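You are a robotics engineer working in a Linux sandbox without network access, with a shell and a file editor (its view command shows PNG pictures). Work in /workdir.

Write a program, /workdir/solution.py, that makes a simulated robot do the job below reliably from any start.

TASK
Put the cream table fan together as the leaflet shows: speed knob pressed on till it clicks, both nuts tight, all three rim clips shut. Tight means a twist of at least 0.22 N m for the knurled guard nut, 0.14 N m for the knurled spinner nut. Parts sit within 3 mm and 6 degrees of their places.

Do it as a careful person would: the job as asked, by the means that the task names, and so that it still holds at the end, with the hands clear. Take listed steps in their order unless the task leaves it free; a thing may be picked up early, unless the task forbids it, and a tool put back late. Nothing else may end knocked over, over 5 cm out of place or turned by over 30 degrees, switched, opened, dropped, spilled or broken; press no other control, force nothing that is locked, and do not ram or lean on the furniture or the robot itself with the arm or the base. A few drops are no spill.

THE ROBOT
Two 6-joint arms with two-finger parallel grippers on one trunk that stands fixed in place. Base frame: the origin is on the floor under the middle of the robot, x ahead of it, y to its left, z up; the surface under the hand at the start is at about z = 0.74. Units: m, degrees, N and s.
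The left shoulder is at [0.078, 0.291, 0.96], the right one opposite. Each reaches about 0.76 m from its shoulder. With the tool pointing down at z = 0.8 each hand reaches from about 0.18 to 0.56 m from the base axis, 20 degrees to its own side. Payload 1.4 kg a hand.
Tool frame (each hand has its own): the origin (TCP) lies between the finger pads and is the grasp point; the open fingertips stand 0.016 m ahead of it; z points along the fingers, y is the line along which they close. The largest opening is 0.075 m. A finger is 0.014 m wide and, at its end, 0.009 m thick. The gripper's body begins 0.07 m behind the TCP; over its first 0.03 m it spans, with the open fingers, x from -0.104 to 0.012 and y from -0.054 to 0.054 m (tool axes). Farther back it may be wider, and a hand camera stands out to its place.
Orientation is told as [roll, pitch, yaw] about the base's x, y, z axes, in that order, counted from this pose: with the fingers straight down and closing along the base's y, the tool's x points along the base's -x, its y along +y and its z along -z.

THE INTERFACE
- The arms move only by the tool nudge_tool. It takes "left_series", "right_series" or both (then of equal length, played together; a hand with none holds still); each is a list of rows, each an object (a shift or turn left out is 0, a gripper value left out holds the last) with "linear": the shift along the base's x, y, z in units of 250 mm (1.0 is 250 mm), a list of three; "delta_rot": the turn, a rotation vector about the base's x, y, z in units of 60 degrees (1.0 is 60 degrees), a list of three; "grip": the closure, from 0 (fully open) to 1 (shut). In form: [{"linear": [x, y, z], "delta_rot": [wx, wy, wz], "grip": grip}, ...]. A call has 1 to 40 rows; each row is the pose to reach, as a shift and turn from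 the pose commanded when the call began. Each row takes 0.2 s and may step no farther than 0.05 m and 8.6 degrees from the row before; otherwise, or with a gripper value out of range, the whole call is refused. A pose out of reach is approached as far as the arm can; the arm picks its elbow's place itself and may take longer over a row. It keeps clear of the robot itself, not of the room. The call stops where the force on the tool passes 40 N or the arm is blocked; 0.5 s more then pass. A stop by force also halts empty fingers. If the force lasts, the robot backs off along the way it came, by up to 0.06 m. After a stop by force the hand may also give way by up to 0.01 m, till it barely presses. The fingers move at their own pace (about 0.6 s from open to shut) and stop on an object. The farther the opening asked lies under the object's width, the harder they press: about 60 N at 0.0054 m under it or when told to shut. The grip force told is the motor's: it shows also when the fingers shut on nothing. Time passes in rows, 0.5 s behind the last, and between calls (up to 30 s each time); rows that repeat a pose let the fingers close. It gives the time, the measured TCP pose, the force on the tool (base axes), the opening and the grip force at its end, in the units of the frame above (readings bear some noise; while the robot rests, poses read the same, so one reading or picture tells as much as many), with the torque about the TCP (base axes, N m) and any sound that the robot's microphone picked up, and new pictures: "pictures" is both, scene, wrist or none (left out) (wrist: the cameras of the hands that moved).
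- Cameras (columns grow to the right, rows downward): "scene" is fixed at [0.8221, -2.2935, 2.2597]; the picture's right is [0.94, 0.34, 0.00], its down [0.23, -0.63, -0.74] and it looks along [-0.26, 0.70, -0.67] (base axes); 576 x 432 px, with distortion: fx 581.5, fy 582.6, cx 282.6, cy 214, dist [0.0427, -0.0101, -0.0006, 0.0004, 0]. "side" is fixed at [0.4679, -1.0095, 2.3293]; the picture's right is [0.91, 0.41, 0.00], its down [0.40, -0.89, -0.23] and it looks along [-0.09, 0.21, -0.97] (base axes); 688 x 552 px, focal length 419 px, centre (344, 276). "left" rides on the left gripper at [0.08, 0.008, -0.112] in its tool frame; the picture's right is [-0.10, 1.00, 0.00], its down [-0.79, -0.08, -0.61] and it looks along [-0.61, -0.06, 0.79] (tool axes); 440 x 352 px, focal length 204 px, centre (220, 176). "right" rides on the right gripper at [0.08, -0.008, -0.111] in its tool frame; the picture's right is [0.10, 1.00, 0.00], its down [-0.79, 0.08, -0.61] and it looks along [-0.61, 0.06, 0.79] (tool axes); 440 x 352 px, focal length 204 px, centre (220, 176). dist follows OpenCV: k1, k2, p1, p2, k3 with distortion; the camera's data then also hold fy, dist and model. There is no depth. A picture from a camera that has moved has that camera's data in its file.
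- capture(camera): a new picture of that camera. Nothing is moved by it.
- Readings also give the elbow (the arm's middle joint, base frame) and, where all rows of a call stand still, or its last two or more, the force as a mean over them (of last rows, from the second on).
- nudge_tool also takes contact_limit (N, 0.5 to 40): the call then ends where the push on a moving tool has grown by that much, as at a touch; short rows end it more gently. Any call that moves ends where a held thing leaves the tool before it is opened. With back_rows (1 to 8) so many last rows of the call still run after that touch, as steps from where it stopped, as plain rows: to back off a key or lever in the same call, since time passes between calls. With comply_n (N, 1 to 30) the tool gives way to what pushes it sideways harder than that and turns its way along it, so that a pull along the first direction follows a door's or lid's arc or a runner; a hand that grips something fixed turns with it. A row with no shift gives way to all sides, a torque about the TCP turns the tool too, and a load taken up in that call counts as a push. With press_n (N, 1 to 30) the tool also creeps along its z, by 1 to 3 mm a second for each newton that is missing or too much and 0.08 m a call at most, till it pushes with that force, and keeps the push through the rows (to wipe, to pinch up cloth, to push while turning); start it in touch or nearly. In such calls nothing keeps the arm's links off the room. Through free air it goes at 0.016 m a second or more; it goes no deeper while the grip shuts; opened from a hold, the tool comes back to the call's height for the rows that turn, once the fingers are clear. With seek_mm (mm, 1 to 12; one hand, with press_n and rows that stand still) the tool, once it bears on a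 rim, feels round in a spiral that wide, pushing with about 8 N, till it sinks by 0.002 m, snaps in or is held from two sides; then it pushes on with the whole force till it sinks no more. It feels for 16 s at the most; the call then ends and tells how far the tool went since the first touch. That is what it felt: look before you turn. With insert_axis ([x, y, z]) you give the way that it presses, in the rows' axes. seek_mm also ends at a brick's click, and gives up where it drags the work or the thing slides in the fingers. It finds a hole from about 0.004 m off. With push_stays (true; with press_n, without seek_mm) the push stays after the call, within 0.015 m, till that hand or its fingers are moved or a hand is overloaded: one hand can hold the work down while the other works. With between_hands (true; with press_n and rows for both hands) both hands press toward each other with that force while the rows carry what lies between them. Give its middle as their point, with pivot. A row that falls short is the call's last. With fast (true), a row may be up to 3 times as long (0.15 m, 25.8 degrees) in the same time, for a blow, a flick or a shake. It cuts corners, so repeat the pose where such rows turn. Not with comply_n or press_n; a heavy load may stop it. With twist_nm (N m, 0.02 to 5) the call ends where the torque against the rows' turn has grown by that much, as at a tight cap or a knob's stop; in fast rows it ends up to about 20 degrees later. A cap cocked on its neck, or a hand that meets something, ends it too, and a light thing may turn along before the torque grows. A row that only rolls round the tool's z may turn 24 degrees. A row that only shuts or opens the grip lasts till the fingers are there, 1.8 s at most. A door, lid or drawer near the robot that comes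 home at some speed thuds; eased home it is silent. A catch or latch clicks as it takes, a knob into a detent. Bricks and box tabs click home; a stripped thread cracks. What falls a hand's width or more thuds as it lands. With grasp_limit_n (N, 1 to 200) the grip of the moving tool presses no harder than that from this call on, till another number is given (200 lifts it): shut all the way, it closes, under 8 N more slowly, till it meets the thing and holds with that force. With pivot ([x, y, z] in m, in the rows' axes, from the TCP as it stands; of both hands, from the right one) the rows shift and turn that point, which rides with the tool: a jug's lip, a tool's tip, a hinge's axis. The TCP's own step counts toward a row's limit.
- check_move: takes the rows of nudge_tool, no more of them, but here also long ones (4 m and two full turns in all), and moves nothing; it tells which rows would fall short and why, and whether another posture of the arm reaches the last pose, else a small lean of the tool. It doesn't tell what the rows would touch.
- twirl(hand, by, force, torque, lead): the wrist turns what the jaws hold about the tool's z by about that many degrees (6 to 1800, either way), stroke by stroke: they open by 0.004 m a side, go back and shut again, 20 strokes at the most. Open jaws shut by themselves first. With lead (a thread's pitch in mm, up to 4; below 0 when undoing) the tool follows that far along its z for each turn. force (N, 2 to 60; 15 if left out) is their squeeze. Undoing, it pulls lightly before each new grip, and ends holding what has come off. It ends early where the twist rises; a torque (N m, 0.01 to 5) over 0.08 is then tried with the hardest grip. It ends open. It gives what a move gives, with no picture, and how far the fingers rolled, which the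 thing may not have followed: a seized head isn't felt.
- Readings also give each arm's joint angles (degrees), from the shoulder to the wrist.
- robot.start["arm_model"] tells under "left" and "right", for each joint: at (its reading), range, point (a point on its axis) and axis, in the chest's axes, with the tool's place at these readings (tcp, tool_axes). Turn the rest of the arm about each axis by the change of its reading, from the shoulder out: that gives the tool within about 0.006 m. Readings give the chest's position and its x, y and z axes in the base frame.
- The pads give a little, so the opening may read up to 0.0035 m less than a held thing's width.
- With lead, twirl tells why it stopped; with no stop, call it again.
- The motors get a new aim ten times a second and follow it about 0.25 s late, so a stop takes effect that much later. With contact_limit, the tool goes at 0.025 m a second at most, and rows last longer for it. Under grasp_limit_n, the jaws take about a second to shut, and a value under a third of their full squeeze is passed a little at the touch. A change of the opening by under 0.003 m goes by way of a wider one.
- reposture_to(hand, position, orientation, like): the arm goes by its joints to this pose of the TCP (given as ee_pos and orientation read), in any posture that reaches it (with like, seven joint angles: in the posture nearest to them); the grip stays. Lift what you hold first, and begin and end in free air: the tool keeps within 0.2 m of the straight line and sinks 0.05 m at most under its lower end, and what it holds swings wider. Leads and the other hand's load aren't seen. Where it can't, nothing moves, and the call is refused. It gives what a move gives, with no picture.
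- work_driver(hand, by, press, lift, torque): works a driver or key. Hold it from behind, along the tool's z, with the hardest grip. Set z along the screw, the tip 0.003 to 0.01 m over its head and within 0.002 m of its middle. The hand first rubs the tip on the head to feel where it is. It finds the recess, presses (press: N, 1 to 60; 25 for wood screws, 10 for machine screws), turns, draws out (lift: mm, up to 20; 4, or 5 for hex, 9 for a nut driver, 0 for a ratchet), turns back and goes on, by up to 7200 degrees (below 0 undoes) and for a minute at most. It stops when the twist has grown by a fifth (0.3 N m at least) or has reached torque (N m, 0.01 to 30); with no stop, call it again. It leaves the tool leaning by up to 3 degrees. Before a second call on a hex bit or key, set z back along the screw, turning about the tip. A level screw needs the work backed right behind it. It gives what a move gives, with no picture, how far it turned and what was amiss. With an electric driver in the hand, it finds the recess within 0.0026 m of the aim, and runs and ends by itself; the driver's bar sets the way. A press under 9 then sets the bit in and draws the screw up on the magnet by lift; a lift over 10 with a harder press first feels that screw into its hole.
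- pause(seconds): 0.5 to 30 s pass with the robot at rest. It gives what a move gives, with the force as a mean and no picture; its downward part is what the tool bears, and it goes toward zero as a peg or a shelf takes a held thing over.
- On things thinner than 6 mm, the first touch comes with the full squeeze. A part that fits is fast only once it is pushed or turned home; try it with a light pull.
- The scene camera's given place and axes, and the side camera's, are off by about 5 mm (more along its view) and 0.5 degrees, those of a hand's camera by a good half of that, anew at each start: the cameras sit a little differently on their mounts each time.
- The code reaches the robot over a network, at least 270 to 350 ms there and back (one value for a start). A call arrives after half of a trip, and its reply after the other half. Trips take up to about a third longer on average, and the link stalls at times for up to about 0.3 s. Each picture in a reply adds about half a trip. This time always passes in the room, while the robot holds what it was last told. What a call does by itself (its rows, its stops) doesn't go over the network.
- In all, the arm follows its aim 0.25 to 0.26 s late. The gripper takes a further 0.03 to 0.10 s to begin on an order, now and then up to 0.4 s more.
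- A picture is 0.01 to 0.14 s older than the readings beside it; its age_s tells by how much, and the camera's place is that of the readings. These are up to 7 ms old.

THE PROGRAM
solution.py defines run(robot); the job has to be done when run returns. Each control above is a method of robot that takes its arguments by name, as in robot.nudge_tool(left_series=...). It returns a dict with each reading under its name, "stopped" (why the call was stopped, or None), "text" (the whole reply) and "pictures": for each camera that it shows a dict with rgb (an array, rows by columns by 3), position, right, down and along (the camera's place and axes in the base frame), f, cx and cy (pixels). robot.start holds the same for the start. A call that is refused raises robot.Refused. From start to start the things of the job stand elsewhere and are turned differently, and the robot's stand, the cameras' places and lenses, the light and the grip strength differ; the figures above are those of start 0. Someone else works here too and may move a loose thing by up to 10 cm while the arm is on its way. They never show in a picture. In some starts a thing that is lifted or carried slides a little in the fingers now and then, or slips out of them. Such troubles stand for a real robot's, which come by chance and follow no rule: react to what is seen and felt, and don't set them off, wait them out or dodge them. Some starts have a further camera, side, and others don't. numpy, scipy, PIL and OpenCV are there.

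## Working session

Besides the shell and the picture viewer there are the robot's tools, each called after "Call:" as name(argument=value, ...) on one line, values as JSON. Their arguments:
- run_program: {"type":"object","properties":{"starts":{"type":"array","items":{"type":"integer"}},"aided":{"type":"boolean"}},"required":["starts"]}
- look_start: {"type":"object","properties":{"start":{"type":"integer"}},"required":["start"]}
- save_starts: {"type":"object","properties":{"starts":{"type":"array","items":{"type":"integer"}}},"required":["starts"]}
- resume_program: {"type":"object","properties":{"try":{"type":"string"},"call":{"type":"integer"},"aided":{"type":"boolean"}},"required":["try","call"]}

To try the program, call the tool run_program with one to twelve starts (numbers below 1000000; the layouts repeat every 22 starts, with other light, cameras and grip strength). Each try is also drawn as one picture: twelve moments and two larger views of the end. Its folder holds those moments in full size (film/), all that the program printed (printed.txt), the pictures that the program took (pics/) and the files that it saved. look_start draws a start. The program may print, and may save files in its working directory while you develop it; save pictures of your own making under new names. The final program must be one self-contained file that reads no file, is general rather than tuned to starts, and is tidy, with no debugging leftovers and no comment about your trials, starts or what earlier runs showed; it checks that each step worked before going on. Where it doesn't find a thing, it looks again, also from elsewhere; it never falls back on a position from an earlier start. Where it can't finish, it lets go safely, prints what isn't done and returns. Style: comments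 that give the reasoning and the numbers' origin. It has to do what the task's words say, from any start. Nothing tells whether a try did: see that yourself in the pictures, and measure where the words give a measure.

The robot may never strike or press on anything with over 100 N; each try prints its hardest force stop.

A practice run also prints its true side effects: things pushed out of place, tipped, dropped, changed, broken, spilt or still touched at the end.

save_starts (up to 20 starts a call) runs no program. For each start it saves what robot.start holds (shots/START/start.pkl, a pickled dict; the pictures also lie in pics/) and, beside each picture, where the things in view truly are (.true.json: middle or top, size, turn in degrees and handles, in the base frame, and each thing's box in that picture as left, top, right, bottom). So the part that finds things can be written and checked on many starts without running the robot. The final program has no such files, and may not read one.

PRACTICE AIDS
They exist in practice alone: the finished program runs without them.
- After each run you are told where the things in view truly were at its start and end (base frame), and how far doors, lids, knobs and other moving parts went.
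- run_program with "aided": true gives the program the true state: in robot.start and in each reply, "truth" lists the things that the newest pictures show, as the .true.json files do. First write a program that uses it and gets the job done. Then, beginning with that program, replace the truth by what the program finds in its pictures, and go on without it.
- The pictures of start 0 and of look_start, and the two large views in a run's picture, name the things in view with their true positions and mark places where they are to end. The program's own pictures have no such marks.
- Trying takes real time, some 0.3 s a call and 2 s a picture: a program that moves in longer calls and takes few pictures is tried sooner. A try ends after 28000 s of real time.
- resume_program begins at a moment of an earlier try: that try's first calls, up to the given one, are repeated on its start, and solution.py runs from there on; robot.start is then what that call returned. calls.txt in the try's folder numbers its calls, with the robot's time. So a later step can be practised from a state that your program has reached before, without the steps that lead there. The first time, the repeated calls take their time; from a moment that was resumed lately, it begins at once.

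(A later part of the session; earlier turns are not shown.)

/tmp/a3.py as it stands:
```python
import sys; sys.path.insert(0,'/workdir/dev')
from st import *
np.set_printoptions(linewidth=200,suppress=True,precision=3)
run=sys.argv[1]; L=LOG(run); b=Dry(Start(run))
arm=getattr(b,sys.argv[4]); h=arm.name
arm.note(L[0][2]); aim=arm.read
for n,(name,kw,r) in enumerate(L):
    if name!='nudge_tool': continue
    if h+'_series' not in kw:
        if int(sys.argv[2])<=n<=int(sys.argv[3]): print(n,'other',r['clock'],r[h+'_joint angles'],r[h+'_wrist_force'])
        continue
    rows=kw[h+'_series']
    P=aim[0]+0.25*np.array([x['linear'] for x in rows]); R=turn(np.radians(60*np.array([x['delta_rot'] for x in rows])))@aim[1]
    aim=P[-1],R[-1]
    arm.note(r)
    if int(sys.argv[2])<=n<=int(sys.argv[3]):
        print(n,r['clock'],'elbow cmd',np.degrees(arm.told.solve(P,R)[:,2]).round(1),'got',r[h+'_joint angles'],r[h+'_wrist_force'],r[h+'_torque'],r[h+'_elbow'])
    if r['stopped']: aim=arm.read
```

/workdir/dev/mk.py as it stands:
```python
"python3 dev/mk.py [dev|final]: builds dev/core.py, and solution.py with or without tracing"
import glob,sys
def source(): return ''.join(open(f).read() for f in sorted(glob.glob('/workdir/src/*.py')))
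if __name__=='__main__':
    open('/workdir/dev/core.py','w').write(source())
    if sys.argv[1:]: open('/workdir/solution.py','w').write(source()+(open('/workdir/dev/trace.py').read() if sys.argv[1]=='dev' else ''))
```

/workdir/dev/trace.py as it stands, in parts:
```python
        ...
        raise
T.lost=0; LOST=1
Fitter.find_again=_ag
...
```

```bash
cd /workdir; export OMP_NUM_THREADS=1 OPENBLAS_NUM_THREADS=1; sed -i 's/^if __name__==.__main__.:/if __name__=="__main__":\n  core.fit=lambda *a,**k:Fit(None,0)/' dev/dry2.py; (python3 dev/dry2.py 032_start128 031_start106 032_start114 032_start123 > /tmp/o1 2>&1 &  python3 dev/dry2.py 032_start131 032_start130 032_start120 032_start127 > /tmp/o2 2>&1; wait); cat /tmp/o1 /tmp/o2 | cut -c1-300
```

```text
032_start128  spe:r1.8/40 press:r10 rea:r2.2/0 s100 gua:r1.6/45> gua:r1.6/30 DRAG:ro150@-120,dn13,m2.1 pro:r2.1/40 s100 spi:r1.8/40 fro:r2.1/35 cr4.1 cr3.9 cl3.7 | 249 calls 72 pics 35s
Traceback (most recent call last):
  File "/workdir/dev/dry2.py", line 19, in <module>
    b=stock(a.split(':')[0]); t0=time.time()
  File "/workdir/dev/dry2.py", line 5, in stock
    D=dumps(run); n=next(int(l.split()[0]) for l in open(folder(run)+'/trace.txt') if 'fit_knob()' in l)
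                    ~~~~^^^^^^^^^^^^^^^^^^^^^^^^^^^^^^^^^^^^^^^^^^^^^^^^^^^^^^^^^^^^^^^^^^^^^^^^^^^^^^^^
StopIteration
032_start131  spe:l1.3/45 press:l26 rea:r2.2/0 s100 gua:r1.5/35 pro:r1.7/45 s100 spi:r1.8/35 fro:r2.1/25 cl4.1 cr4.1 cr3.0 | 222 calls 67 pics 35s
032_start130  spe:l1.7/40> spe:r1.7/40 press:r9 rea:r1.4/25 s100 gua:l1.6/40> gua:r1.6/30 DRAG:r130@-105,dn9,m2.1 pro:r2.1/40 s100 spi:l1.8/40> spi:r1.8/30 fro:r2.1/30 cr4.1 cr4.0 cl3.8 | 277 calls 78 pics 51s
032_start120  spe:l1.4/45 press:l26 rea:r2.2/0 s100 gua:l1.3/40 DRAG:l90@150,dn-10,m2.1 pro:l2.1/35 s100 spi:r1.8/35 fro:r2.1/30 cl4.1 cr4.1 cr2.9 | 234 calls 69 pics 39s
032_start127  spe:r1.5/35 press:r9 rea:r2.2/0 s100 gua:r1.6/45> gua:r1.6/30 s100 spi:r1.8/40> pro:l1.5/50> pro:r1.5/35 s100 spi:r1.8/40 fro:r2.1/35 cl4.1 cr4.0 cl3.6 | 271 calls 76 pics 41s
```

```bash
cd /workdir; sed -i 's/^T.lost=0; LOST=1/T.lost=0; LOST=2/' dev/trace.py; python3 dev/mk.py dev; df -h /workdir | tail -1; du -sh runs
```

```text
/dev/vda        252G  4.4G   77G   6% /
1.8G	runs
```

Call:
run_program(starts=[1,31,22,128,131,134,135,137,138,139,140,144], aided=true)

```text
start 1: the program ran to its end; ended at 1629 s after 631 calls; force stops 0; side effects: none; picture: runs/034_start1/film.png
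truly, at the start (base frame, m): cream table fan middle [0.429, -0.07, 0.841], turned -42.0 degrees; rear guard middle [0.563, -0.206, 0.757], turned -38.0 degrees; blue propeller middle [0.67, -0.009, 0.753], turned 39.0 degrees; front guard middle [0.289, 0.08, 0.768], turned -35.0 degrees; speed knob middle [0.462, 0.11, 0.749], turned 54.0 degrees; knurled guard nut middle [0.514, 0.054, 0.747], turned 136.0 degrees; knurled spinner nut middle [0.354, 0.254, 0.749], turned -148.0 degrees; back rim clip middle [0.349, 0.164, 0.748], turned to 110.0 degrees (shut 0.0, open 110.0); right rim clip middle [0.332, -0.014, 0.748], turned to 110.0 degrees (shut 0.0, open 110.0); left rim clip middle [0.186, 0.09, 0.748], turned to 110.0 degrees (shut 0.0, open 110.0); red plug middle [0.288, 0.285, 0.746], turned -45.0 degrees; red test lead middle [0.181, 0.207, 0.742]; red plug middle [0.26, 0.314, 0.746], turned -45.0 degrees; yellow plug middle [0.232, 0.342, 0.746], turned -45.0 degrees; yellow test lead middle [0.124, 0.263, 0.742]; red plug middle [0.175, 0.398, 0.746], turned -45.0 degrees
truly, at the end (base frame, m): cream table fan middle [0.428, -0.069, 0.841], turned -43.0 degrees; rear guard middle [0.449, -0.047, 0.907], turned -42.0 degrees; blue propeller middle [0.45, -0.052, 0.922], turned -36.0 degrees; front guard middle [0.449, -0.046, 0.949], turned -42.0 degrees; speed knob middle [0.382, -0.119, 0.773], turned 46.0 degrees; knurled guard nut middle [0.449, -0.047, 0.899], turned 163.0 degrees; knurled spinner nut middle [0.449, -0.047, 0.945], turned -65.0 degrees; red plug middle [0.175, 0.398, 0.746], turned -45.0 degrees; right rim clip middle [0.478, -0.136, 0.919], turned to 0.0 degrees (shut 0.0, open 110.0); yellow test lead middle [0.124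, 0.263, 0.742]; red test lead middle [0.181, 0.207, 0.742]; left rim clip middle [0.357, -0.026, 0.919], turned to 0.0 degrees (shut 0.0, open 110.0); back rim clip middle [0.513, 0.024, 0.919], turned to 0.3 degrees (shut 0.0, open 110.0)
truly, parts that move: back rim clip turns from 0 (shut) to 110 (open) degrees: 110 at the start, 0.3 to 110 on the way, 0.3 at the end; right rim clip turns from 0 (shut) to 110 (open) degrees: 110 at the start, -0 to 110 on the way, 0 at the end; left rim clip turns from 0 (shut) to 110 (open) degrees: 110 at the start, -0 to 110 on the way, 0 at the end
fit_propeller: the propeller is not where it was
The fan is put together.
calls 631 clock 1628.5 real 1981 cpu 102

start 31: the program ran to its end; ended at 2040 s after 782 calls; force stops 0; side effects: none; picture: runs/034_start31/film.png
truly, at the start (base frame, m): cream table fan middle [0.472, -0.11, 0.841], turned -48.0 degrees; rear guard middle [0.616, -0.252, 0.757], turned -47.0 degrees; blue propeller middle [0.736, -0.099, 0.753], turned 19.0 degrees; front guard middle [0.354, 0.04, 0.768], turned -37.0 degrees; speed knob middle [0.641, 0.082, 0.749], turned -30.0 degrees; knurled guard nut middle [0.471, 0.143, 0.747], turned -168.0 degrees; knurled spinner nut middle [0.509, 0.221, 0.749], turned -82.0 degrees; red plug middle [0.182, 0.391, 0.746], turned -45.0 degrees; red plug middle [0.21, 0.363, 0.746], turned -45.0 degrees; black plug middle [0.154, 0.42, 0.746], turned -45.0 degrees; yellow plug middle [0.239, 0.335, 0.746], turned -45.0 degrees; yellow plug middle [0.267, 0.306, 0.746], turned -45.0 degrees; red plug middle [0.295, 0.278, 0.746], turned -45.0 degrees; red plug middle [0.324, 0.25, 0.746], turned -45.0 degrees; red test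 lead middle [0.104, 0.284, 0.742]; yellow test lead middle [0.16, 0.228, 0.742]
truly, at the end (base frame, m): cream table fan middle [0.471, -0.109, 0.841], turned -49.0 degrees; rear guard middle [0.493, -0.09, 0.907], turned -49.0 degrees; blue propeller middle [0.494, -0.094, 0.922], turned -48.0 degrees; front guard middle [0.493, -0.09, 0.949], turned -50.0 degrees; speed knob middle [0.42, -0.154, 0.773], turned -48.0 degrees; knurled guard nut middle [0.494, -0.089, 0.899], turned -93.0 degrees; knurled spinner nut middle [0.494, -0.089, 0.945], turned -144.0 degrees; yellow plug middle [0.267, 0.306, 0.746], turned -45.0 degrees; red plug middle [0.295, 0.278, 0.746], turned -45.0 degrees; red plug middle [0.324, 0.25, 0.746], turned -45.0 degrees; right rim clip middle [0.509, -0.183, 0.919], turned to 0.2 degrees (shut 0.0, open 110.0); yellow test lead middle [0.16, 0.228, 0.742]; left rim clip middle [0.404, -0.058, 0.919], turned to 0.0 degrees (shut 0.0, open 110.0); red test lead middle [0.217, 0.171, 0.742]; red test lead middle [-0.009, 0.398, 0.742]
truly, parts that move: back rim clip turns from 0 (shut) to 110 (open) degrees: 110 at the start, -0 to 110 on the way, -0 at the end; left rim clip turns from 0 (shut) to 110 (open) degrees: 110 at the start, -0 to 110 on the way, 0 at the end; right rim clip turns from 0 (shut) to 110 (open) degrees: 110 at the start, 0.2 to 110 on the way, 0.2 at the end
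fit_guard_nut: the fingers do not get round the guard nut
fit_propeller: the propeller is not where it was
The fan is put together.
calls 782 clock 2039.7 real 2371 cpu 117

start 22: the program ran to its end; ended at 1684 s after 615 calls; force stops 0; side effects: none; picture: runs/034_start22/film.png
truly, at the start (base frame, m): cream table fan middle [0.427, -0.075, 0.841], turned -42.0 degrees; rear guard middle [0.579, -0.272, 0.757], turned 65.0 degrees; blue propeller middle [0.656, -0.028, 0.753], turned -130.0 degrees; front guard middle [0.278, 0.076, 0.768], turned -47.0 degrees; speed knob middle [0.425, 0.197, 0.749], turned 43.0 degrees; knurled guard nut middle [0.489, 0.157, 0.747], turned 158.0 degrees; knurled spinner nut middle [0.571, 0.14, 0.749], turned -159.0 degrees; back rim clip middle [0.353, 0.147, 0.748], turned to 110.0 degrees (shut 0.0, open 110.0); red plug middle [0.288, 0.285, 0.746], turned -45.0 degrees; red test lead middle [0.181, 0.207, 0.742]; left rim clip middle [0.179, 0.105, 0.748], turned to 110.0 degrees (shut 0.0, open 110.0); red plug middle [0.26, 0.314, 0.746], turned -45.0 degrees; yellow plug middle [0.232, 0.342, 0.746], turned -45.0 degrees; yellow test lead middle [0.124, 0.263, 0.742]; yellow plug middle [0.203, 0.37, 0.746], turned -45.0 degrees; right rim clip middle [0.302, -0.025, 0.748], turned to 110.0 degrees (shut 0.0, open 110.0)
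truly, at the end (base frame, m): cream table fan middle [0.428, -0.074, 0.841], turned -44.0 degrees; rear guard middle [0.449, -0.052, 0.907], turned 137.0 degrees; blue propeller middle [0.444, -0.051, 0.922], turned -151.0 degrees; front guard middle [0.449, -0.052, 0.949], turned -44.0 degrees; speed knob middle [0.381, -0.123, 0.773], turned 26.0 degrees; knurled guard nut middle [0.449, -0.052, 0.899], turned 95.0 degrees; knurled spinner nut middle [0.449, -0.052, 0.945], turned -172.0 degrees; yellow plug middle [0.232, 0.342, 0.746], turned -45.0 degrees; red plug middle [0.26, 0.314, 0.746], turned -45.0 degrees; yellow plug middle [0.203, 0.37, 0.746], turned -45.0 degrees; red plug middle [0.288, 0.285, 0.746], turned -45.0 degrees; right rim clip middle [0.475, -0.143, 0.919], turned to 0.0 degrees (shut 0.0, open 110.0); red test lead middle [0.181, 0.207, 0.742]; yellow test lead middle [0.124, 0.263, 0.742]; left rim clip middle [0.358, -0.029, 0.919], turned to 0.0 degrees (shut 0.0, open 110.0); red plug middle [0.062, 0.512, 0.746], turned -45.0 degrees
truly, parts that move: back rim clip turns from 0 (shut) to 110 (open) degrees: 110 at the start, 0.3 to 110 on the way, 0.3 at the end; left rim clip turns from 0 (shut) to 110 (open) degrees: 110 at the start, -0 to 110 on the way, 0 at the end; right rim clip turns from 0 (shut) to 110 (open) degrees: 110 at the start, -0 to 110 on the way, 0 at the end
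The fan is put together.
calls 615 clock 1683.5 real 2048 cpu 99

start 128: the program ran to its end; ended at 1876 s after 722 calls; force stops 0; side effects: none; picture: runs/034_start128/film.png
truly, at the start (base frame, m): cream table fan middle [0.514, -0.169, 0.841], turned -41.0 degrees; rear guard middle [0.653, -0.283, 0.757], turned -45.0 degrees; blue propeller middle [0.762, -0.122, 0.753], turned 5.0 degrees; front guard middle [0.379, -0.024, 0.768], turned -39.0 degrees; speed knob middle [0.612, 0.017, 0.749], turned 176.0 degrees; knurled guard nut middle [0.534, 0.145, 0.747], turned 175.0 degrees; knurled spinner nut middle [0.532, 0.036, 0.749], turned 40.0 degrees; red plug middle [0.217, 0.356, 0.746], turned -45.0 degrees; black plug middle [0.189, 0.384, 0.746], turned -45.0 degrees; red plug middle [0.246, 0.328, 0.746], turned -45.0 degrees; yellow plug middle [0.274, 0.299, 0.746], turned -45.0 degrees; yellow plug middle [0.302, 0.271, 0.746], turned -45.0 degrees; red plug middle [0.104, 0.469, 0.746], turned -45.0 degrees; red plug middle [0.331, 0.243, 0.746], turned -45.0 degrees; yellow plug middle [0.076, 0.497, 0.746], turned -45.0 degrees; red plug middle [0.359, 0.214, 0.746], turned -45.0 degrees
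truly, at the end (base frame, m): cream table fan middle [0.514, -0.168, 0.841], turned -41.0 degrees; rear guard middle [0.533, -0.145, 0.907], turned -40.0 degrees; blue propeller middle [0.534, -0.15, 0.922], turned -46.0 degrees; front guard middle [0.532, -0.145, 0.949], turned -41.0 degrees; speed knob middle [0.469, -0.219, 0.773], turned 165.0 degrees; knurled guard nut middle [0.533, -0.145, 0.899], turned -83.0 degrees; knurled spinner nut middle [0.533, -0.145, 0.945], turned 159.0 degrees; left rim clip middle [0.44, -0.128, 0.919], turned to 0.1 degrees (shut 0.0, open 110.0); red plug middle [0.331, 0.243, 0.746], turned -45.0 degrees; right rim clip middle [0.563, -0.234, 0.919], turned to 0.0 degrees (shut 0.0, open 110.0); red plug middle [0.359, 0.214, 0.746], turned -45.0 degrees; red plug middle [0.104, 0.469, 0.746], turned -45.0 degrees; red test lead middle [0.139, 0.249, 0.742]; yellow test lead middle [0.195, 0.193, 0.742]; yellow plug middle [0.076, 0.497, 0.746], turned -45.0 degrees; red test lead middle [0.252, 0.136, 0.742]
truly, parts that move: left rim clip turns from 0 (shut) to 110 (open) degrees: 110 at the start, 0.1 to 110 on the way, 0.1 at the end; back rim clip turns from 0 (shut) to 110 (open) degrees: 110 at the start, -0 to 110 on the way, 0 at the end; right rim clip turns from 0 (shut) to 110 (open) degrees: 110 at the start, -0 to 110 on the way, 0 at the end
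shut_clips: the left hand was stopped in row 20 (left hand): the arm was blocked; the commanded pose is now the measured one
The fan is put together.
calls 722 clock 1875.5 real 2113 cpu 94

start 131: the program ran to its end; ended at 1113 s after 438 calls; force stops 3, the hardest at 40 N; side effects: none; picture: runs/034_start131/film.png
truly, at the start (base frame, m): cream table fan middle [0.506, -0.032, 0.841], turned 138.0 degrees; rear guard middle [0.583, -0.212, 0.757], turned -45.0 degrees; blue propeller middle [0.731, -0.108, 0.753], turned 43.0 degrees; front guard middle [0.304, 0.08, 0.768], turned -36.0 degrees; speed knob middle [0.423, 0.303, 0.749], turned 68.0 degrees; knurled guard nut middle [0.508, 0.162, 0.747], turned -115.0 degrees; knurled spinner nut middle [0.43, 0.214, 0.749], turned 138.0 degrees; back rim clip middle [0.365, 0.163, 0.748], turned to 110.0 degrees (shut 0.0, open 110.0); red plug middle [0.288, 0.285, 0.746], turned -45.0 degrees; red test lead middle [0.181, 0.207, 0.742]; left rim clip middle [0.201, 0.09, 0.748], turned to 110.0 degrees (shut 0.0, open 110.0); red plug middle [0.26, 0.314, 0.746], turned -45.0 degrees; yellow plug middle [0.232, 0.342, 0.746], turned -45.0 degrees; yellow test lead middle [0.124, 0.263, 0.742]; right rim clip middle [0.346, -0.015, 0.748], turned to 110.0 degrees (shut 0.0, open 110.0); yellow plug middle [0.203, 0.37, 0.746], turned -45.0 degrees
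truly, at the end (base frame, m): cream table fan middle [0.506, -0.032, 0.841], turned 138.0 degrees; rear guard middle [0.485, -0.054, 0.907], turned -41.0 degrees; blue propeller middle [0.732, -0.107, 0.753], turned 44.0 degrees; front guard middle [0.304, 0.08, 0.768], turned -36.0 degrees; speed knob middle [0.552, 0.018, 0.773], turned -108.0 degrees; knurled guard nut middle [0.485, -0.054, 0.899], turned -114.0 degrees; knurled spinner nut middle [0.43, 0.214, 0.749], turned 138.0 degrees; yellow plug middle [0.232, 0.342, 0.746], turned -45.0 degrees; red plug middle [0.26, 0.314, 0.746], turned -45.0 degrees; yellow plug middle [0.203, 0.37, 0.746], turned -45.0 degrees; red plug middle [0.288, 0.285, 0.746], turned -45.0 degrees; yellow test lead middle [0.124, 0.263, 0.742]; red test lead middle [0.181, 0.207, 0.742]; leaflet middle [0.703, 0.217, 0.872], turned -46.0 degrees; red test lead middle [-0.045, 0.433, 0.742]
truly, parts that move: back rim clip turns from 0 (shut) to 110 (open) degrees: 110 at the start, 110 to 110 on the way, 110 at the end; left rim clip turns from 0 (shut) to 110 (open) degrees: 110 at the start, 110 to 110 on the way, 110 at the end; right rim clip turns from 0 (shut) to 110 (open) degrees: 110 at the start, 110 to 110 on the way, 110 at the end
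fit_guard_nut: the fingers do not get round the guard nut
fit_propeller: the right hand was stopped in row 19 (right hand): the arm was blocked; the commanded pose is now the measured one
fit_propeller: the propeller is not where it was
fit_propeller: the right hand was stopped in row 17 (right hand): the arm was blocked; the commanded pose is now the measured one
ended early: lost
calls 438 clock 1112.1 real 1331 cpu 79

start 134: the program ran to its end; ended at 1654 s after 613 calls; force stops 0; side effects: none; picture: runs/034_start134/film.png
truly, at the start (base frame, m): cream table fan middle [0.427, -0.083, 0.841], turned -41.0 degrees; rear guard middle [0.559, -0.216, 0.757], turned -48.0 degrees; blue propeller middle [0.691, -0.051, 0.753], turned 5.0 degrees; front guard middle [0.316, 0.116, 0.768], turned -52.0 degrees; speed knob middle [0.438, 0.188, 0.749], turned 30.0 degrees; knurled guard nut middle [0.406, 0.256, 0.747], turned -21.0 degrees; knurled spinner nut middle [0.576, 0.068, 0.749], turned -144.0 degrees; red plug middle [0.175, 0.398, 0.746], turned -45.0 degrees; yellow plug middle [0.203, 0.37, 0.746], turned -45.0 degrees; red plug middle [0.147, 0.427, 0.746], turned -45.0 degrees; yellow plug middle [0.232, 0.342, 0.746], turned -45.0 degrees; red plug middle [0.26, 0.314, 0.746], turned -45.0 degrees; red plug middle [0.288, 0.285, 0.746], turned -45.0 degrees; yellow test lead middle [0.124, 0.263, 0.742]; red test lead middle [0.181, 0.207, 0.742]; left rim clip middle [0.22, 0.154, 0.748], turned to 110.0 degrees (shut 0.0, open 110.0)
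truly, at the end (base frame, m): cream table fan middle [0.427, -0.083, 0.841], turned -41.0 degrees; rear guard middle [0.447, -0.061, 0.907], turned -40.0 degrees; blue propeller middle [0.448, -0.065, 0.922], turned -39.0 degrees; front guard middle [0.447, -0.06, 0.949], turned -40.0 degrees; speed knob middle [0.382, -0.134, 0.773], turned 60.0 degrees; knurled guard nut middle [0.447, -0.061, 0.899], turned -110.0 degrees; knurled spinner nut middle [0.447, -0.061, 0.945], turned -96.0 degrees; red plug middle [0.26, 0.314, 0.746], turned -45.0 degrees; yellow plug middle [0.232, 0.342, 0.746], turned -45.0 degrees; red plug middle [0.288, 0.285, 0.746], turned -45.0 degrees; yellow plug middle [0.203, 0.37, 0.746], turned -45.0 degrees; red plug middle [0.175, 0.398, 0.746], turned -45.0 degrees; right rim clip middle [0.479, -0.149, 0.919], turned to 0.0 degrees (shut 0.0, open 110.0); red test lead middle [0.181, 0.207, 0.742]; yellow test lead middle [0.124, 0.263, 0.742]; left rim clip middle [0.355, -0.043, 0.919], turned to 0.0 degrees (shut 0.0, open 110.0)
truly, parts that move: left rim clip turns from 0 (shut) to 110 (open) degrees: 110 at the start, -0 to 110 on the way, 0 at the end; back rim clip turns from 0 (shut) to 110 (open) degrees: 110 at the start, 0.2 to 110 on the way, 0.2 at the end; right rim clip turns from 0 (shut) to 110 (open) degrees: 110 at the start, -0 to 110 on the way, 0 at the end
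The fan is put together.
calls 613 clock 1654.2 real 2008 cpu 102

start 135: the program ran to its end; ended at 1972 s after 737 calls; force stops 0; side effects: none; picture: runs/034_start135/film.png
truly, at the start (base frame, m): cream table fan middle [0.535, -0.164, 0.841], turned -45.0 degrees; rear guard middle [0.655, -0.289, 0.757], turned -47.0 degrees; blue propeller middle [0.722, -0.064, 0.753], turned -39.0 degrees; front guard middle [0.429, -0.015, 0.768], turned -48.0 degrees; speed knob middle [0.527, 0.216, 0.749], turned 91.0 degrees; knurled guard nut middle [0.627, 0.046, 0.747], turned 55.0 degrees; knurled spinner nut middle [0.448, 0.167, 0.749], turned -102.0 degrees; black plug middle [0.189, 0.384, 0.746], turned -45.0 degrees; black plug middle [0.161, 0.413, 0.746], turned -45.0 degrees; red plug middle [0.217, 0.356, 0.746], turned -45.0 degrees; red plug middle [0.246, 0.328, 0.746], turned -45.0 degrees; red plug middle [0.104, 0.469, 0.746], turned -45.0 degrees; yellow plug middle [0.274, 0.299, 0.746], turned -45.0 degrees; yellow plug middle [0.076, 0.497, 0.746], turned -45.0 degrees; yellow plug middle [0.302, 0.271, 0.746], turned -45.0 degrees; yellow plug middle [0.048, 0.526, 0.746], turned -45.0 degrees
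truly, at the end (base frame, m): cream table fan middle [0.535, -0.164, 0.841], turned -46.0 degrees; rear guard middle [0.556, -0.143, 0.907], turned -46.0 degrees; blue propeller middle [0.56, -0.147, 0.922], turned -7.0 degrees; front guard middle [0.556, -0.143, 0.949], turned -46.0 degrees; speed knob middle [0.486, -0.212, 0.773], turned 128.0 degrees; knurled guard nut middle [0.556, -0.143, 0.899], turned 123.0 degrees; knurled spinner nut middle [0.556, -0.143, 0.945], turned -87.0 degrees; red plug middle [0.331, 0.243, 0.746], turned -45.0 degrees; red plug middle [0.359, 0.214, 0.746], turned -45.0 degrees; left rim clip middle [0.465, -0.116, 0.919], turned to 0.0 degrees (shut 0.0, open 110.0); red plug middle [0.104, 0.469, 0.746], turned -45.0 degrees; right rim clip middle [0.578, -0.235, 0.919], turned to 0.0 degrees (shut 0.0, open 110.0); red test lead middle [0.252, 0.136, 0.742]; yellow plug middle [0.076, 0.497, 0.746], turned -45.0 degrees; yellow plug middle [0.048, 0.526, 0.746], turned -45.0 degrees; red plug middle [0.02, 0.554, 0.746], turned -45.0 degrees
truly, parts that move: left rim clip turns from 0 (shut) to 110 (open) degrees: 110 at the start, -0 to 110 on the way, 0 at the end; back rim clip turns from 0 (shut) to 110 (open) degrees: 110 at the start, -0 to 110 on the way, -0 at the end; right rim clip turns from 0 (shut) to 110 (open) degrees: 110 at the start, -0 to 110 on the way, 0 at the end
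The fan is put together.
calls 737 clock 1971.8 real 2273 cpu 140

start 137: the program ran to its end; ended at 734 s after 326 calls; force stops 0; side effects: none; picture: runs/034_start137/film.png
truly, at the start (base frame, m): cream table fan middle [0.403, -0.046, 0.841], turned -37.0 degrees; rear guard middle [0.536, -0.188, 0.757], turned -43.0 degrees; blue propeller middle [0.656, -0.016, 0.753], turned 5.0 degrees; front guard middle [0.273, 0.092, 0.768], turned -45.0 degrees; speed knob middle [0.502, 0.069, 0.749], turned 143.0 degrees; knurled guard nut middle [0.483, 0.151, 0.747], turned 109.0 degrees; knurled spinner nut middle [0.434, 0.2, 0.749], turned 2.0 degrees; back rim clip middle [0.346, 0.165, 0.748], turned to 110.0 degrees (shut 0.0, open 110.0); right rim clip middle [0.299, -0.008, 0.748], turned to 110.0 degrees (shut 0.0, open 110.0); red plug middle [0.253, 0.321, 0.746], turned -45.0 degrees; red test lead middle [0.146, 0.242, 0.742]; red plug middle [0.225, 0.349, 0.746], turned -45.0 degrees; yellow plug middle [0.196, 0.377, 0.746], turned -45.0 degrees
truly, at the end (base frame, m): cream table fan middle [0.403, -0.046, 0.841], turned -36.0 degrees; rear guard middle [0.536, -0.188, 0.757], turned -43.0 degrees; blue propeller middle [0.656, -0.016, 0.753], turned 5.0 degrees; front guard middle [0.273, 0.092, 0.768], turned -45.0 degrees; speed knob middle [0.346, -0.083, 0.777], turned 5.0 degrees; knurled guard nut middle [0.483, 0.151, 0.747], turned 109.0 degrees; knurled spinner nut middle [0.434, 0.2, 0.749], turned 2.0 degrees; red plug middle [0.225, 0.349, 0.746], turned -45.0 degrees; red plug middle [0.253, 0.321, 0.746], turned -45.0 degrees; yellow plug middle [0.196, 0.377, 0.746], turned -45.0 degrees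; red test lead middle [0.146, 0.242, 0.742]; back rim clip middle [0.346, 0.165, 0.748], turned to 110.0 degrees (shut 0.0, open 110.0); black plug middle [0.055, 0.519, 0.746], turned -45.0 degrees; red plug middle [0.027, 0.547, 0.746], turned -45.0 degrees; black test lead middle [-0.024, 0.412, 0.742]; red plug middle [-0.002, 0.575, 0.746], turned -45.0 degrees
truly, parts that move: back rim clip turns from 0 (shut) to 110 (open) degrees: 110 at the start, 110 to 110 on the way, 110 at the end; right rim clip turns from 0 (shut) to 110 (open) degrees: 110 at the start, 110 to 110 on the way, 110 at the end; left rim clip turns from 0 (shut) to 110 (open) degrees: 110 at the start, 110 to 110 on the way, 110 at the end
fit_knob: the speed knob has slipped out of the fingers
fit_knob: the speed knob does not go on
fit_knob: the speed knob does not go on
fit_knob: the speed knob is not where it was
fit_knob: no hand reaches the speed knob
Giving up: no hand reaches the speed knob. Not done: the speed knob, the rear guard, the guard nut, the propeller, the spinner nut, the front guard, the rim clips.
calls 326 clock 723.7 real 860 cpu 69

start 138: the program ran to its end; ended at 1677 s after 629 calls; force stops 0; side effects: none; picture: runs/034_start138/film.png
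truly, at the start (base frame, m): cream table fan middle [0.434, -0.065, 0.841], turned -50.0 degrees; rear guard middle [0.569, -0.23, 0.757], turned -46.0 degrees; blue propeller middle [0.691, -0.051, 0.753], turned 5.0 degrees; front guard middle [0.29, 0.081, 0.768], turned -51.0 degrees; speed knob middle [0.41, 0.182, 0.749], turned -29.0 degrees; knurled guard nut middle [0.534, 0.18, 0.747], turned -178.0 degrees; knurled spinner nut middle [0.566, 0.113, 0.749], turned 126.0 degrees; back rim clip middle [0.371, 0.146, 0.748], turned to 110.0 degrees (shut 0.0, open 110.0); right rim clip middle [0.307, -0.021, 0.748], turned to 110.0 degrees (shut 0.0, open 110.0); left rim clip middle [0.194, 0.118, 0.748], turned to 110.0 degrees (shut 0.0, open 110.0); red plug middle [0.288, 0.285, 0.746], turned -45.0 degrees; red test lead middle [0.181, 0.207, 0.742]; red plug middle [0.26, 0.314, 0.746], turned -45.0 degrees; yellow plug middle [0.232, 0.342, 0.746], turned -45.0 degrees; yellow test lead middle [0.124, 0.263, 0.742]; yellow plug middle [0.203, 0.37, 0.746], turned -45.0 degrees
truly, at the end (base frame, m): cream table fan middle [0.433, -0.064, 0.841], turned -50.0 degrees; rear guard middle [0.456, -0.045, 0.907], turned -49.0 degrees; blue propeller middle [0.453, -0.049, 0.922], turned -97.0 degrees; front guard middle [0.455, -0.045, 0.949], turned -51.0 degrees; speed knob middle [0.381, -0.108, 0.773], turned -79.0 degrees; knurled guard nut middle [0.456, -0.045, 0.899], turned 124.0 degrees; knurled spinner nut middle [0.456, -0.045, 0.945], turned 164.0 degrees; yellow plug middle [0.232, 0.342, 0.746], turned -45.0 degrees; red plug middle [0.26, 0.314, 0.746], turned -45.0 degrees; yellow plug middle [0.203, 0.37, 0.746], turned -45.0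 degrees; right rim clip middle [0.471, -0.138, 0.919], turned to 0.2 degrees (shut 0.0, open 110.0); yellow test lead middle [0.124, 0.263, 0.742]; red test lead middle [0.181, 0.207, 0.742]; left rim clip middle [0.367, -0.012, 0.919], turned to 0.1 degrees (shut 0.0, open 110.0)
truly, parts that move: back rim clip turns from 0 (shut) to 110 (open) degrees: 110 at the start, -0 to 110 on the way, -0 at the end; right rim clip turns from 0 (shut) to 110 (open) degrees: 110 at the start, 0.2 to 110 on the way, 0.2 at the end; left rim clip turns from 0 (shut) to 110 (open) degrees: 110 at the start, 0.1 to 110 on the way, 0.1 at the end
The fan is put together.
calls 629 clock 1676.7 real 2030 cpu 100

start 139: the program ran to its end; ended at 1714 s after 654 calls; force stops 0; side effects: none; picture: runs/034_start139/film.png
truly, at the start (base frame, m): cream table fan middle [0.459, -0.078, 0.841], turned -37.0 degrees; rear guard middle [0.587, -0.223, 0.757], turned -46.0 degrees; blue propeller middle [0.721, -0.076, 0.753], turned 130.0 degrees; front guard middle [0.291, 0.068, 0.768], turned -46.0 degrees; speed knob middle [0.477, 0.153, 0.749], turned -134.0 degrees; knurled guard nut middle [0.411, 0.185, 0.747], turned 28.0 degrees; knurled spinner nut middle [0.306, 0.243, 0.749], turned -139.0 degrees; back rim clip middle [0.366, 0.14, 0.748], turned to 110.0 degrees (shut 0.0, open 110.0); left rim clip middle [0.192, 0.096, 0.748], turned to 110.0 degrees (shut 0.0, open 110.0); red plug middle [0.288, 0.285, 0.746], turned -45.0 degrees; red test lead middle [0.181, 0.207, 0.742]; red plug middle [0.26, 0.314, 0.746], turned -45.0 degrees; right rim clip middle [0.317, -0.033, 0.748], turned to 110.0 degrees (shut 0.0, open 110.0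); yellow plug middle [0.232, 0.342, 0.746], turned -45.0 degrees; yellow test lead middle [0.124, 0.263, 0.742]; yellow plug middle [0.203, 0.37, 0.746], turned -45.0 degrees
truly, at the end (base frame, m): cream table fan middle [0.459, -0.078, 0.841], turned -37.0 degrees; rear guard middle [0.477, -0.054, 0.907], turned -36.0 degrees; blue propeller middle [0.479, -0.049, 0.922], turned 119.0 degrees; front guard middle [0.477, -0.055, 0.949], turned -37.0 degrees; speed knob middle [0.418, -0.132, 0.773], turned -132.0 degrees; knurled guard nut middle [0.477, -0.054, 0.899], turned 14.0 degrees; knurled spinner nut middle [0.477, -0.054, 0.945], turned -70.0 degrees; yellow plug middle [0.232, 0.342, 0.746], turned -45.0 degrees; yellow plug middle [0.203, 0.37, 0.746], turned -45.0 degrees; red plug middle [0.26, 0.314, 0.746], turned -45.0 degrees; red plug middle [0.175, 0.398, 0.746], turned -45.0 degrees; red plug middle [0.288, 0.287, 0.746], turned -44.0 degrees; right rim clip middle [0.514, -0.142, 0.919], turned to 0.0 degrees (shut 0.0, open 110.0); yellow test lead middle [0.124, 0.263, 0.742]; red test lead middle [0.182, 0.207, 0.742]; red plug middle [0.062, 0.512, 0.746], turned -45.0 degrees
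truly, parts that move: back rim clip turns from 0 (shut) to 110 (open) degrees: 110 at the start, -0 to 110 on the way, -0 at the end; left rim clip turns from 0 (shut) to 110 (open) degrees: 110 at the start, -0 to 110 on the way, 0 at the end; right rim clip turns from 0 (shut) to 110 (open) degrees: 110 at the start, -0 to 110 on the way, 0 at the end
The fan is put together.
calls 654 clock 1714.3 real 2007 cpu 93

start 140: the program ran to its end; ended at 1645 s after 623 calls; force stops 0; side effects: none; picture: runs/034_start140/film.png
truly, at the start (base frame, m): cream table fan middle [0.454, -0.1, 0.841], turned -45.0 degrees; rear guard middle [0.576, -0.224, 0.757], turned -49.0 degrees; blue propeller middle [0.715, -0.079, 0.753], turned -146.0 degrees; front guard middle [0.306, 0.073, 0.768], turned -43.0 degrees; speed knob middle [0.563, 0.124, 0.749], turned 90.0 degrees; knurled guard nut middle [0.544, 0.032, 0.747], turned 151.0 degrees; knurled spinner nut middle [0.341, 0.264, 0.749], turned 7.0 degrees; back rim clip middle [0.377, 0.148, 0.748], turned to 110.0 degrees (shut 0.0, open 110.0); left rim clip middle [0.206, 0.097, 0.748], turned to 110.0 degrees (shut 0.0, open 110.0); red test lead middle [0.181, 0.207, 0.742]; red plug middle [0.288, 0.285, 0.746], turned -45.0 degrees; red plug middle [0.26, 0.314, 0.746], turned -45.0 degrees; yellow plug middle [0.232, 0.342, 0.746], turned -45.0 degrees; right rim clip middle [0.336, -0.026, 0.748], turned to 110.0 degrees (shut 0.0, open 110.0); yellow test lead middle [0.124, 0.263, 0.742]; red plug middle [0.175, 0.398, 0.746], turned -45.0 degrees
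truly, at the end (base frame, m): cream table fan middle [0.454, -0.1, 0.841], turned -46.0 degrees; rear guard middle [0.476, -0.079, 0.907], turned -44.0 degrees; blue propeller middle [0.471, -0.078, 0.922], turned -150.0 degrees; front guard middle [0.475, -0.08, 0.949], turned -45.0 degrees; speed knob middle [0.406, -0.148, 0.773], turned 63.0 degrees; knurled guard nut middle [0.476, -0.079, 0.899], turned -123.0 degrees; knurled spinner nut middle [0.476, -0.079, 0.945], turned 77.0 degrees; yellow plug middle [0.232, 0.342, 0.746], turned -45.0 degrees; red plug middle [0.26, 0.314, 0.746], turned -45.0 degrees; red plug middle [0.175, 0.398, 0.746], turned -45.0 degrees; red plug middle [0.288, 0.285, 0.746], turned -45.0 degrees; right rim clip middle [0.5, -0.171, 0.919], turned to 0.1 degrees (shut 0.0, open 110.0); yellow test lead middle [0.124, 0.263, 0.742]; red test lead middle [0.181, 0.207, 0.742]; left rim clip middle [0.384, -0.056, 0.919], turned to 0.0 degrees (shut 0.0, open 110.0)
truly, parts that move: back rim clip turns from 0 (shut) to 110 (open) degrees: 110 at the start, -0 to 110 on the way, -0 at the end; left rim clip turns from 0 (shut) to 110 (open) degrees: 110 at the start, -0 to 110 on the way, 0 at the end; right rim clip turns from 0 (shut) to 110 (open) degrees: 110 at the start, 0.1 to 110 on the way, 0.1 at the end
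The fan is put together.
calls 623 clock 1644.4 real 1996 cpu 96

start 144: the program ran to its end; ended at 1895 s after 683 calls; force stops 0; side effects: none; picture: runs/034_start144/film.png
truly, at the start (base frame, m): cream table fan middle [0.484, -0.05, 0.841], turned -52.0 degrees; rear guard middle [0.614, -0.194, 0.757], turned -44.0 degrees; blue propeller middle [0.727, -0.016, 0.753], turned 5.0 degrees; front guard middle [0.338, 0.09, 0.768], turned -44.0 degrees; speed knob middle [0.572, 0.171, 0.749], turned -152.0 degrees; knurled guard nut middle [0.486, 0.205, 0.747], turned 147.0 degrees; knurled spinner nut middle [0.435, 0.302, 0.749], turned 76.0 degrees; red plug middle [0.182, 0.462, 0.746], turned -45.0 degrees; red plug middle [0.21, 0.434, 0.746], turned -45.0 degrees; black plug middle [0.154, 0.49, 0.746], turned -45.0 degrees; yellow plug middle [0.239, 0.406, 0.746], turned -45.0 degrees; black plug middle [0.125, 0.519, 0.746], turned -45.0 degrees; yellow plug middle [0.267, 0.377, 0.746], turned -45.0 degrees; red plug middle [0.295, 0.349, 0.746], turned -45.0 degrees; red plug middle [0.323, 0.321, 0.746], turned -45.0 degrees; red test lead middle [0.104, 0.355, 0.742]
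truly, at the end (base frame, m): cream table fan middle [0.484, -0.05, 0.841], turned -52.0 degrees; rear guard middle [0.507, -0.032, 0.907], turned -50.0 degrees; blue propeller middle [0.512, -0.03, 0.922], turned 57.0 degrees; front guard middle [0.506, -0.031, 0.949], turned -52.0 degrees; speed knob middle [0.43, -0.093, 0.773], turned -174.0 degrees; knurled guard nut middle [0.507, -0.032, 0.899], turned -118.0 degrees; knurled spinner nut middle [0.507, -0.032, 0.945], turned -121.0 degrees; yellow plug middle [0.267, 0.377, 0.746], turned -45.0 degrees; red plug middle [0.21, 0.434, 0.746], turned -45.0 degrees; red plug middle [0.323, 0.321, 0.746], turned -45.0 degrees; red plug middle [0.182, 0.462, 0.746], turned -45.0 degrees; yellow test lead middle [0.16, 0.299, 0.742]; black plug middle [0.154, 0.49, 0.746], turned -45.0 degrees; red test lead middle [0.217, 0.242, 0.742]; black plug middle [0.125, 0.519, 0.746], turned -45.0 degrees; right rim clip middle [0.519, -0.125, 0.919], turned to 0.0 degrees (shut 0.0, open 110.0)
truly, parts that move: left rim clip turns from 0 (shut) to 110 (open) degrees: 110 at the start, 0.1 to 110 on the way, 0.1 at the end; back rim clip turns from 0 (shut) to 110 (open) degrees: 110 at the start, -0 to 110 on the way, -0 at the end; right rim clip turns from 0 (shut) to 110 (open) degrees: 110 at the start, -0 to 110 on the way, 0 at the end
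The fan is put together.
calls 683 clock 1894.6 real 2174 cpu 105
```

```bash
cd /workdir; export OMP_NUM_THREADS=1 OPENBLAS_NUM_THREADS=1; grep "XX\|!!\|TRUTH" runs/034_start131/trace.txt | grep -v "torque grew\|None | stops so far" | sed 's/  */ /g' | cut -c1-220 | awk '!s[$1 substr($0,length($0)-30)]++'; python3 /tmp/a3.py 034_start131 405 438 right | grep -v other | cut -c1-330; python3 /tmp/a3.py 034_start128 560 722 left | grep -B1 -A1 "^$(grep -m1 'XX go' runs/034_start128/trace.txt | awk '{print $1}') " | cut -c1-330
```

```text
 115 255 !! left None | heard: snap F [1.6, -0.3, 4.8] T [0.0, -0.04, 0.04]
 166 364 !! right stopped in row 3 (right hand): the force on the tool passed its limit at 40 N (the readings are from after the stop); the commanded pose is now the measured one | stops so far: 1, the hardest at 40 N | 
 167 366 !! right stopped in row 7 (right hand): the force on the tool passed its limit at 40 N (the readings are from after the stop); the commanded pose is now the measured one | stops so far: 2, the hardest at 40 N | 
 167 366 XX pick the fingers do not get round the guard nut
 168 366 TRUTH guard nut fresh [0.508, 0.162, 0.747] z [0.74, 0.755] yaw -115.0 tilt 0 from fan [ 128.3 -175.5 7. ]
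 402 1025 !! right stopped in row 19 (right hand): the arm was blocked; the commanded pose is now the measured one | stops so far: 3, the hardest at 40 N | stopped in row 19 (right hand): the arm was blocked; the command
 402 1025 XX go the right hand was stopped in row 19 (right hand): the arm was blocked; the commanded pose is now the measured one
 406 1038 !! right stopped in row 20 (right hand): the arm was blocked (hand on something outside); the commanded pose is now the measured one | stops so far: 4, the hardest at 40 N | stopped in row 20 (right hand): the 
 408 1039 XX confirm the propeller is not where it was
 409 1039 TRUTH propeller fresh [0.732, -0.107, 0.753] z [0.74, 0.766] yaw 44.0 tilt 0 from fan [-218.1 -125.5 13. ]
 421 1074 !! right stopped in row 17 (right hand): the arm was blocked; the commanded pose is now the measured one | stops so far: 5, the hardest at 40 N | stopped in row 17 (right hand): the arm was blocked; the command
 421 1074 XX go the right hand was stopped in row 17 (right hand): the arm was blocked; the commanded pose is now the measured one
 422 1074 TRUTH propeller fresh [0.732, -0.107, 0.753] z [0.74, 0.766] yaw 44.0 tilt 0 from fan [-218.1 -125.5 13. ]
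 437 1112 !! right stopped in row 6 (right hand): the force on the tool passed its limit at 40 N (the readings are from after the stop); the commanded pose is now the measured one | stops so far: 6, the hardest at 40 N |
 437 1112 XX go the right hand was stopped in row 6 (right hand): the force on the tool passed its limit at 40 N (the readings are from after the stop); the commanded pose is now the measured one
 438 1112 TRUTH propeller fresh [0.732, -0.107, 0.753] z [0.74, 0.766] yaw 44.0 tilt 0 from fan [-218.1 -125.5 13. ]
405 1031.6 elbow cmd [ 50.7  53.8  56.9  60.1  63.3  66.5  69.7  72.9  76.2  79.5  82.9  86.3  89.8  93.3  96.9 100.5 102.4 102.4] got [-14.9, -16.0, 0.0, 96.5, 63.4, 91.3, -1.5] [1.7, 0.6, 1.0] [-0.02, -0.02, 0.0] [0.005, -0.2838, 1.2165]
406 1037.7 elbow cmd [99.3 94.  90.1 86.4 82.7 79.  75.4 71.8 68.3 64.8 61.6 59.2 56.9 54.5 52.2 49.9 47.6 45.3 44.1 44.1] got [19.1, 68.5, 0.0, 41.6, 12.8, 99.9, 8.0] [-4.0, -1.7, -1.2] [-0.02, -0.07, -0.01] [0.3128, -0.213, 1.0549]
407 1039.1 elbow cmd [43.3 45.  45. ] got [19.0, 66.6, 0.0, 43.4, 12.0, 99.2, 8.1] [-4.7, -1.4, 0.1] [-0.06, -0.04, 0.02] [0.309, -0.2152, 1.0615]
410 1045.5 elbow cmd [ 44.8  46.8  50.1  53.3  56.6  59.8  63.1  66.4  69.6  72.9  76.2  79.5  82.9  86.3  89.8  93.3  96.9 100.5 102.4 102.4] got [-15.7, -15.8, 0.0, 95.6, 64.4, 90.4, -2.0] [1.0, -0.9, 2.3] [-0.05, -0.01, -0.01] [0.0121, -0.286, 1.212]
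411 1047.1 elbow cmd [ 99.6  99.6 102.4 102.4] got [-15.8, -16.4, 0.0, 97.6, 64.1, 90.3, -1.9] [1.6, 1.5, 2.2] [-0.03, 0.05, -0.04] [0.0091, -0.2827, 1.2126]
421 1074.3 elbow cmd [98.9 94.1 90.3 86.6 83.  79.5 76.1 72.7 69.4 66.1 62.9 59.7 56.6 53.5 50.4 48.8 48.8] got [8.9, 59.9, 0.0, 41.6, 37.4, 63.5, -61.6] [-1.7, -0.9, -1.1] [-0.02, -0.02, 0.0] [0.3051, -0.2633, 1.0891]
423 1078.9 elbow cmd [ 43.6  47.7  51.8  55.9  60.1  64.3  68.5  72.8  77.1  81.5  86.   90.5  95.2 100.  102.4 102.4] got [-15.5, -16.2, 0.0, 97.1, 67.2, 91.9, -3.2] [0.6, -1.0, 1.6] [0.02, 0.0, 0.0] [0.0084, -0.284, 1.2129]
433 1105.6 elbow cmd [97.5 93.6 89.9 86.3 82.8 79.4 76.  72.6 69.4 66.1 62.9 59.7 56.6 53.5 50.4 48.8 48.8] got [9.5, 56.4, 0.0, 50.1, 33.6, 66.4, -61.9] [-5.1, -1.4, -2.0] [-0.01, -0.05, -0.05] [0.2982, -0.2586, 1.1049]
434 1107.0 elbow cmd [49.2 49.5 49.5] got [10.5, 57.1, 0.0, 49.4, 33.1, 66.7, -61.7] [0.6, 0.2, -1.1] [0.03, -0.01, -0.01] [0.2959, -0.2538, 1.1019]
436 1109.6 elbow cmd [49.2 48.5 48.  48. ] got [10.4, 56.1, 0.0, 47.1, 35.5, 66.7, -61.7] [3.3, 0.8, -0.3] [-0.01, 0.01, 0.0] [0.2942, -0.2586, 1.1114]
437 1112.1 elbow cmd [45.1 39.2 33.2 27.1 24.1 24.1] got [16.6, 66.8, 0.0, 38.5, 47.0, 84.8, -37.3] [-4.6, -1.2, -2.0] [-0.02, -0.02, -0.02] [0.3145, -0.2224, 1.0618]
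642 1696.8 elbow cmd [22.4 24.  25.7 27.4 28.3 29.3 30.3 31.3 32.3 33.3 34.8 36.9 39.  40.  40. ] got [31.7, 67.2, 0.0, 0.2, 68.9, 70.1, -51.4] [-2.1, 1.5, -0.8] [0.02, 0.01, 0.03] [0.2843, 0.1593, 1.0621]
644 1702.6 elbow cmd [ 25.7  20.2  14.9  18.3  23.9  29.5  35.1  40.9  46.6  52.5  58.4  64.3  70.3  76.4  82.6  88.7  95.  101.3 104.4 104.4] got [-13.5, 51.7, 0.0, 0.4, 89.7, 90.3, -7.1] [-1.7, -0.9, -2.2] [-0.01, 0.09, 0.0] [0.2825, 0.3531, 1.1214]
646 1706.1 elbow cmd [ 18.1  25.8  39.9  52.4  63.5  73.7  83.1  92.  100.4 104.4 104.4] got [-19.5, -16.4, 0.0, 104.1, 69.8, 88.9, -11.2] [0.5, 0.5, 0.3] [0.0, 0.02, 0.04] [0.0087, 0.2829, 1.2137]
```

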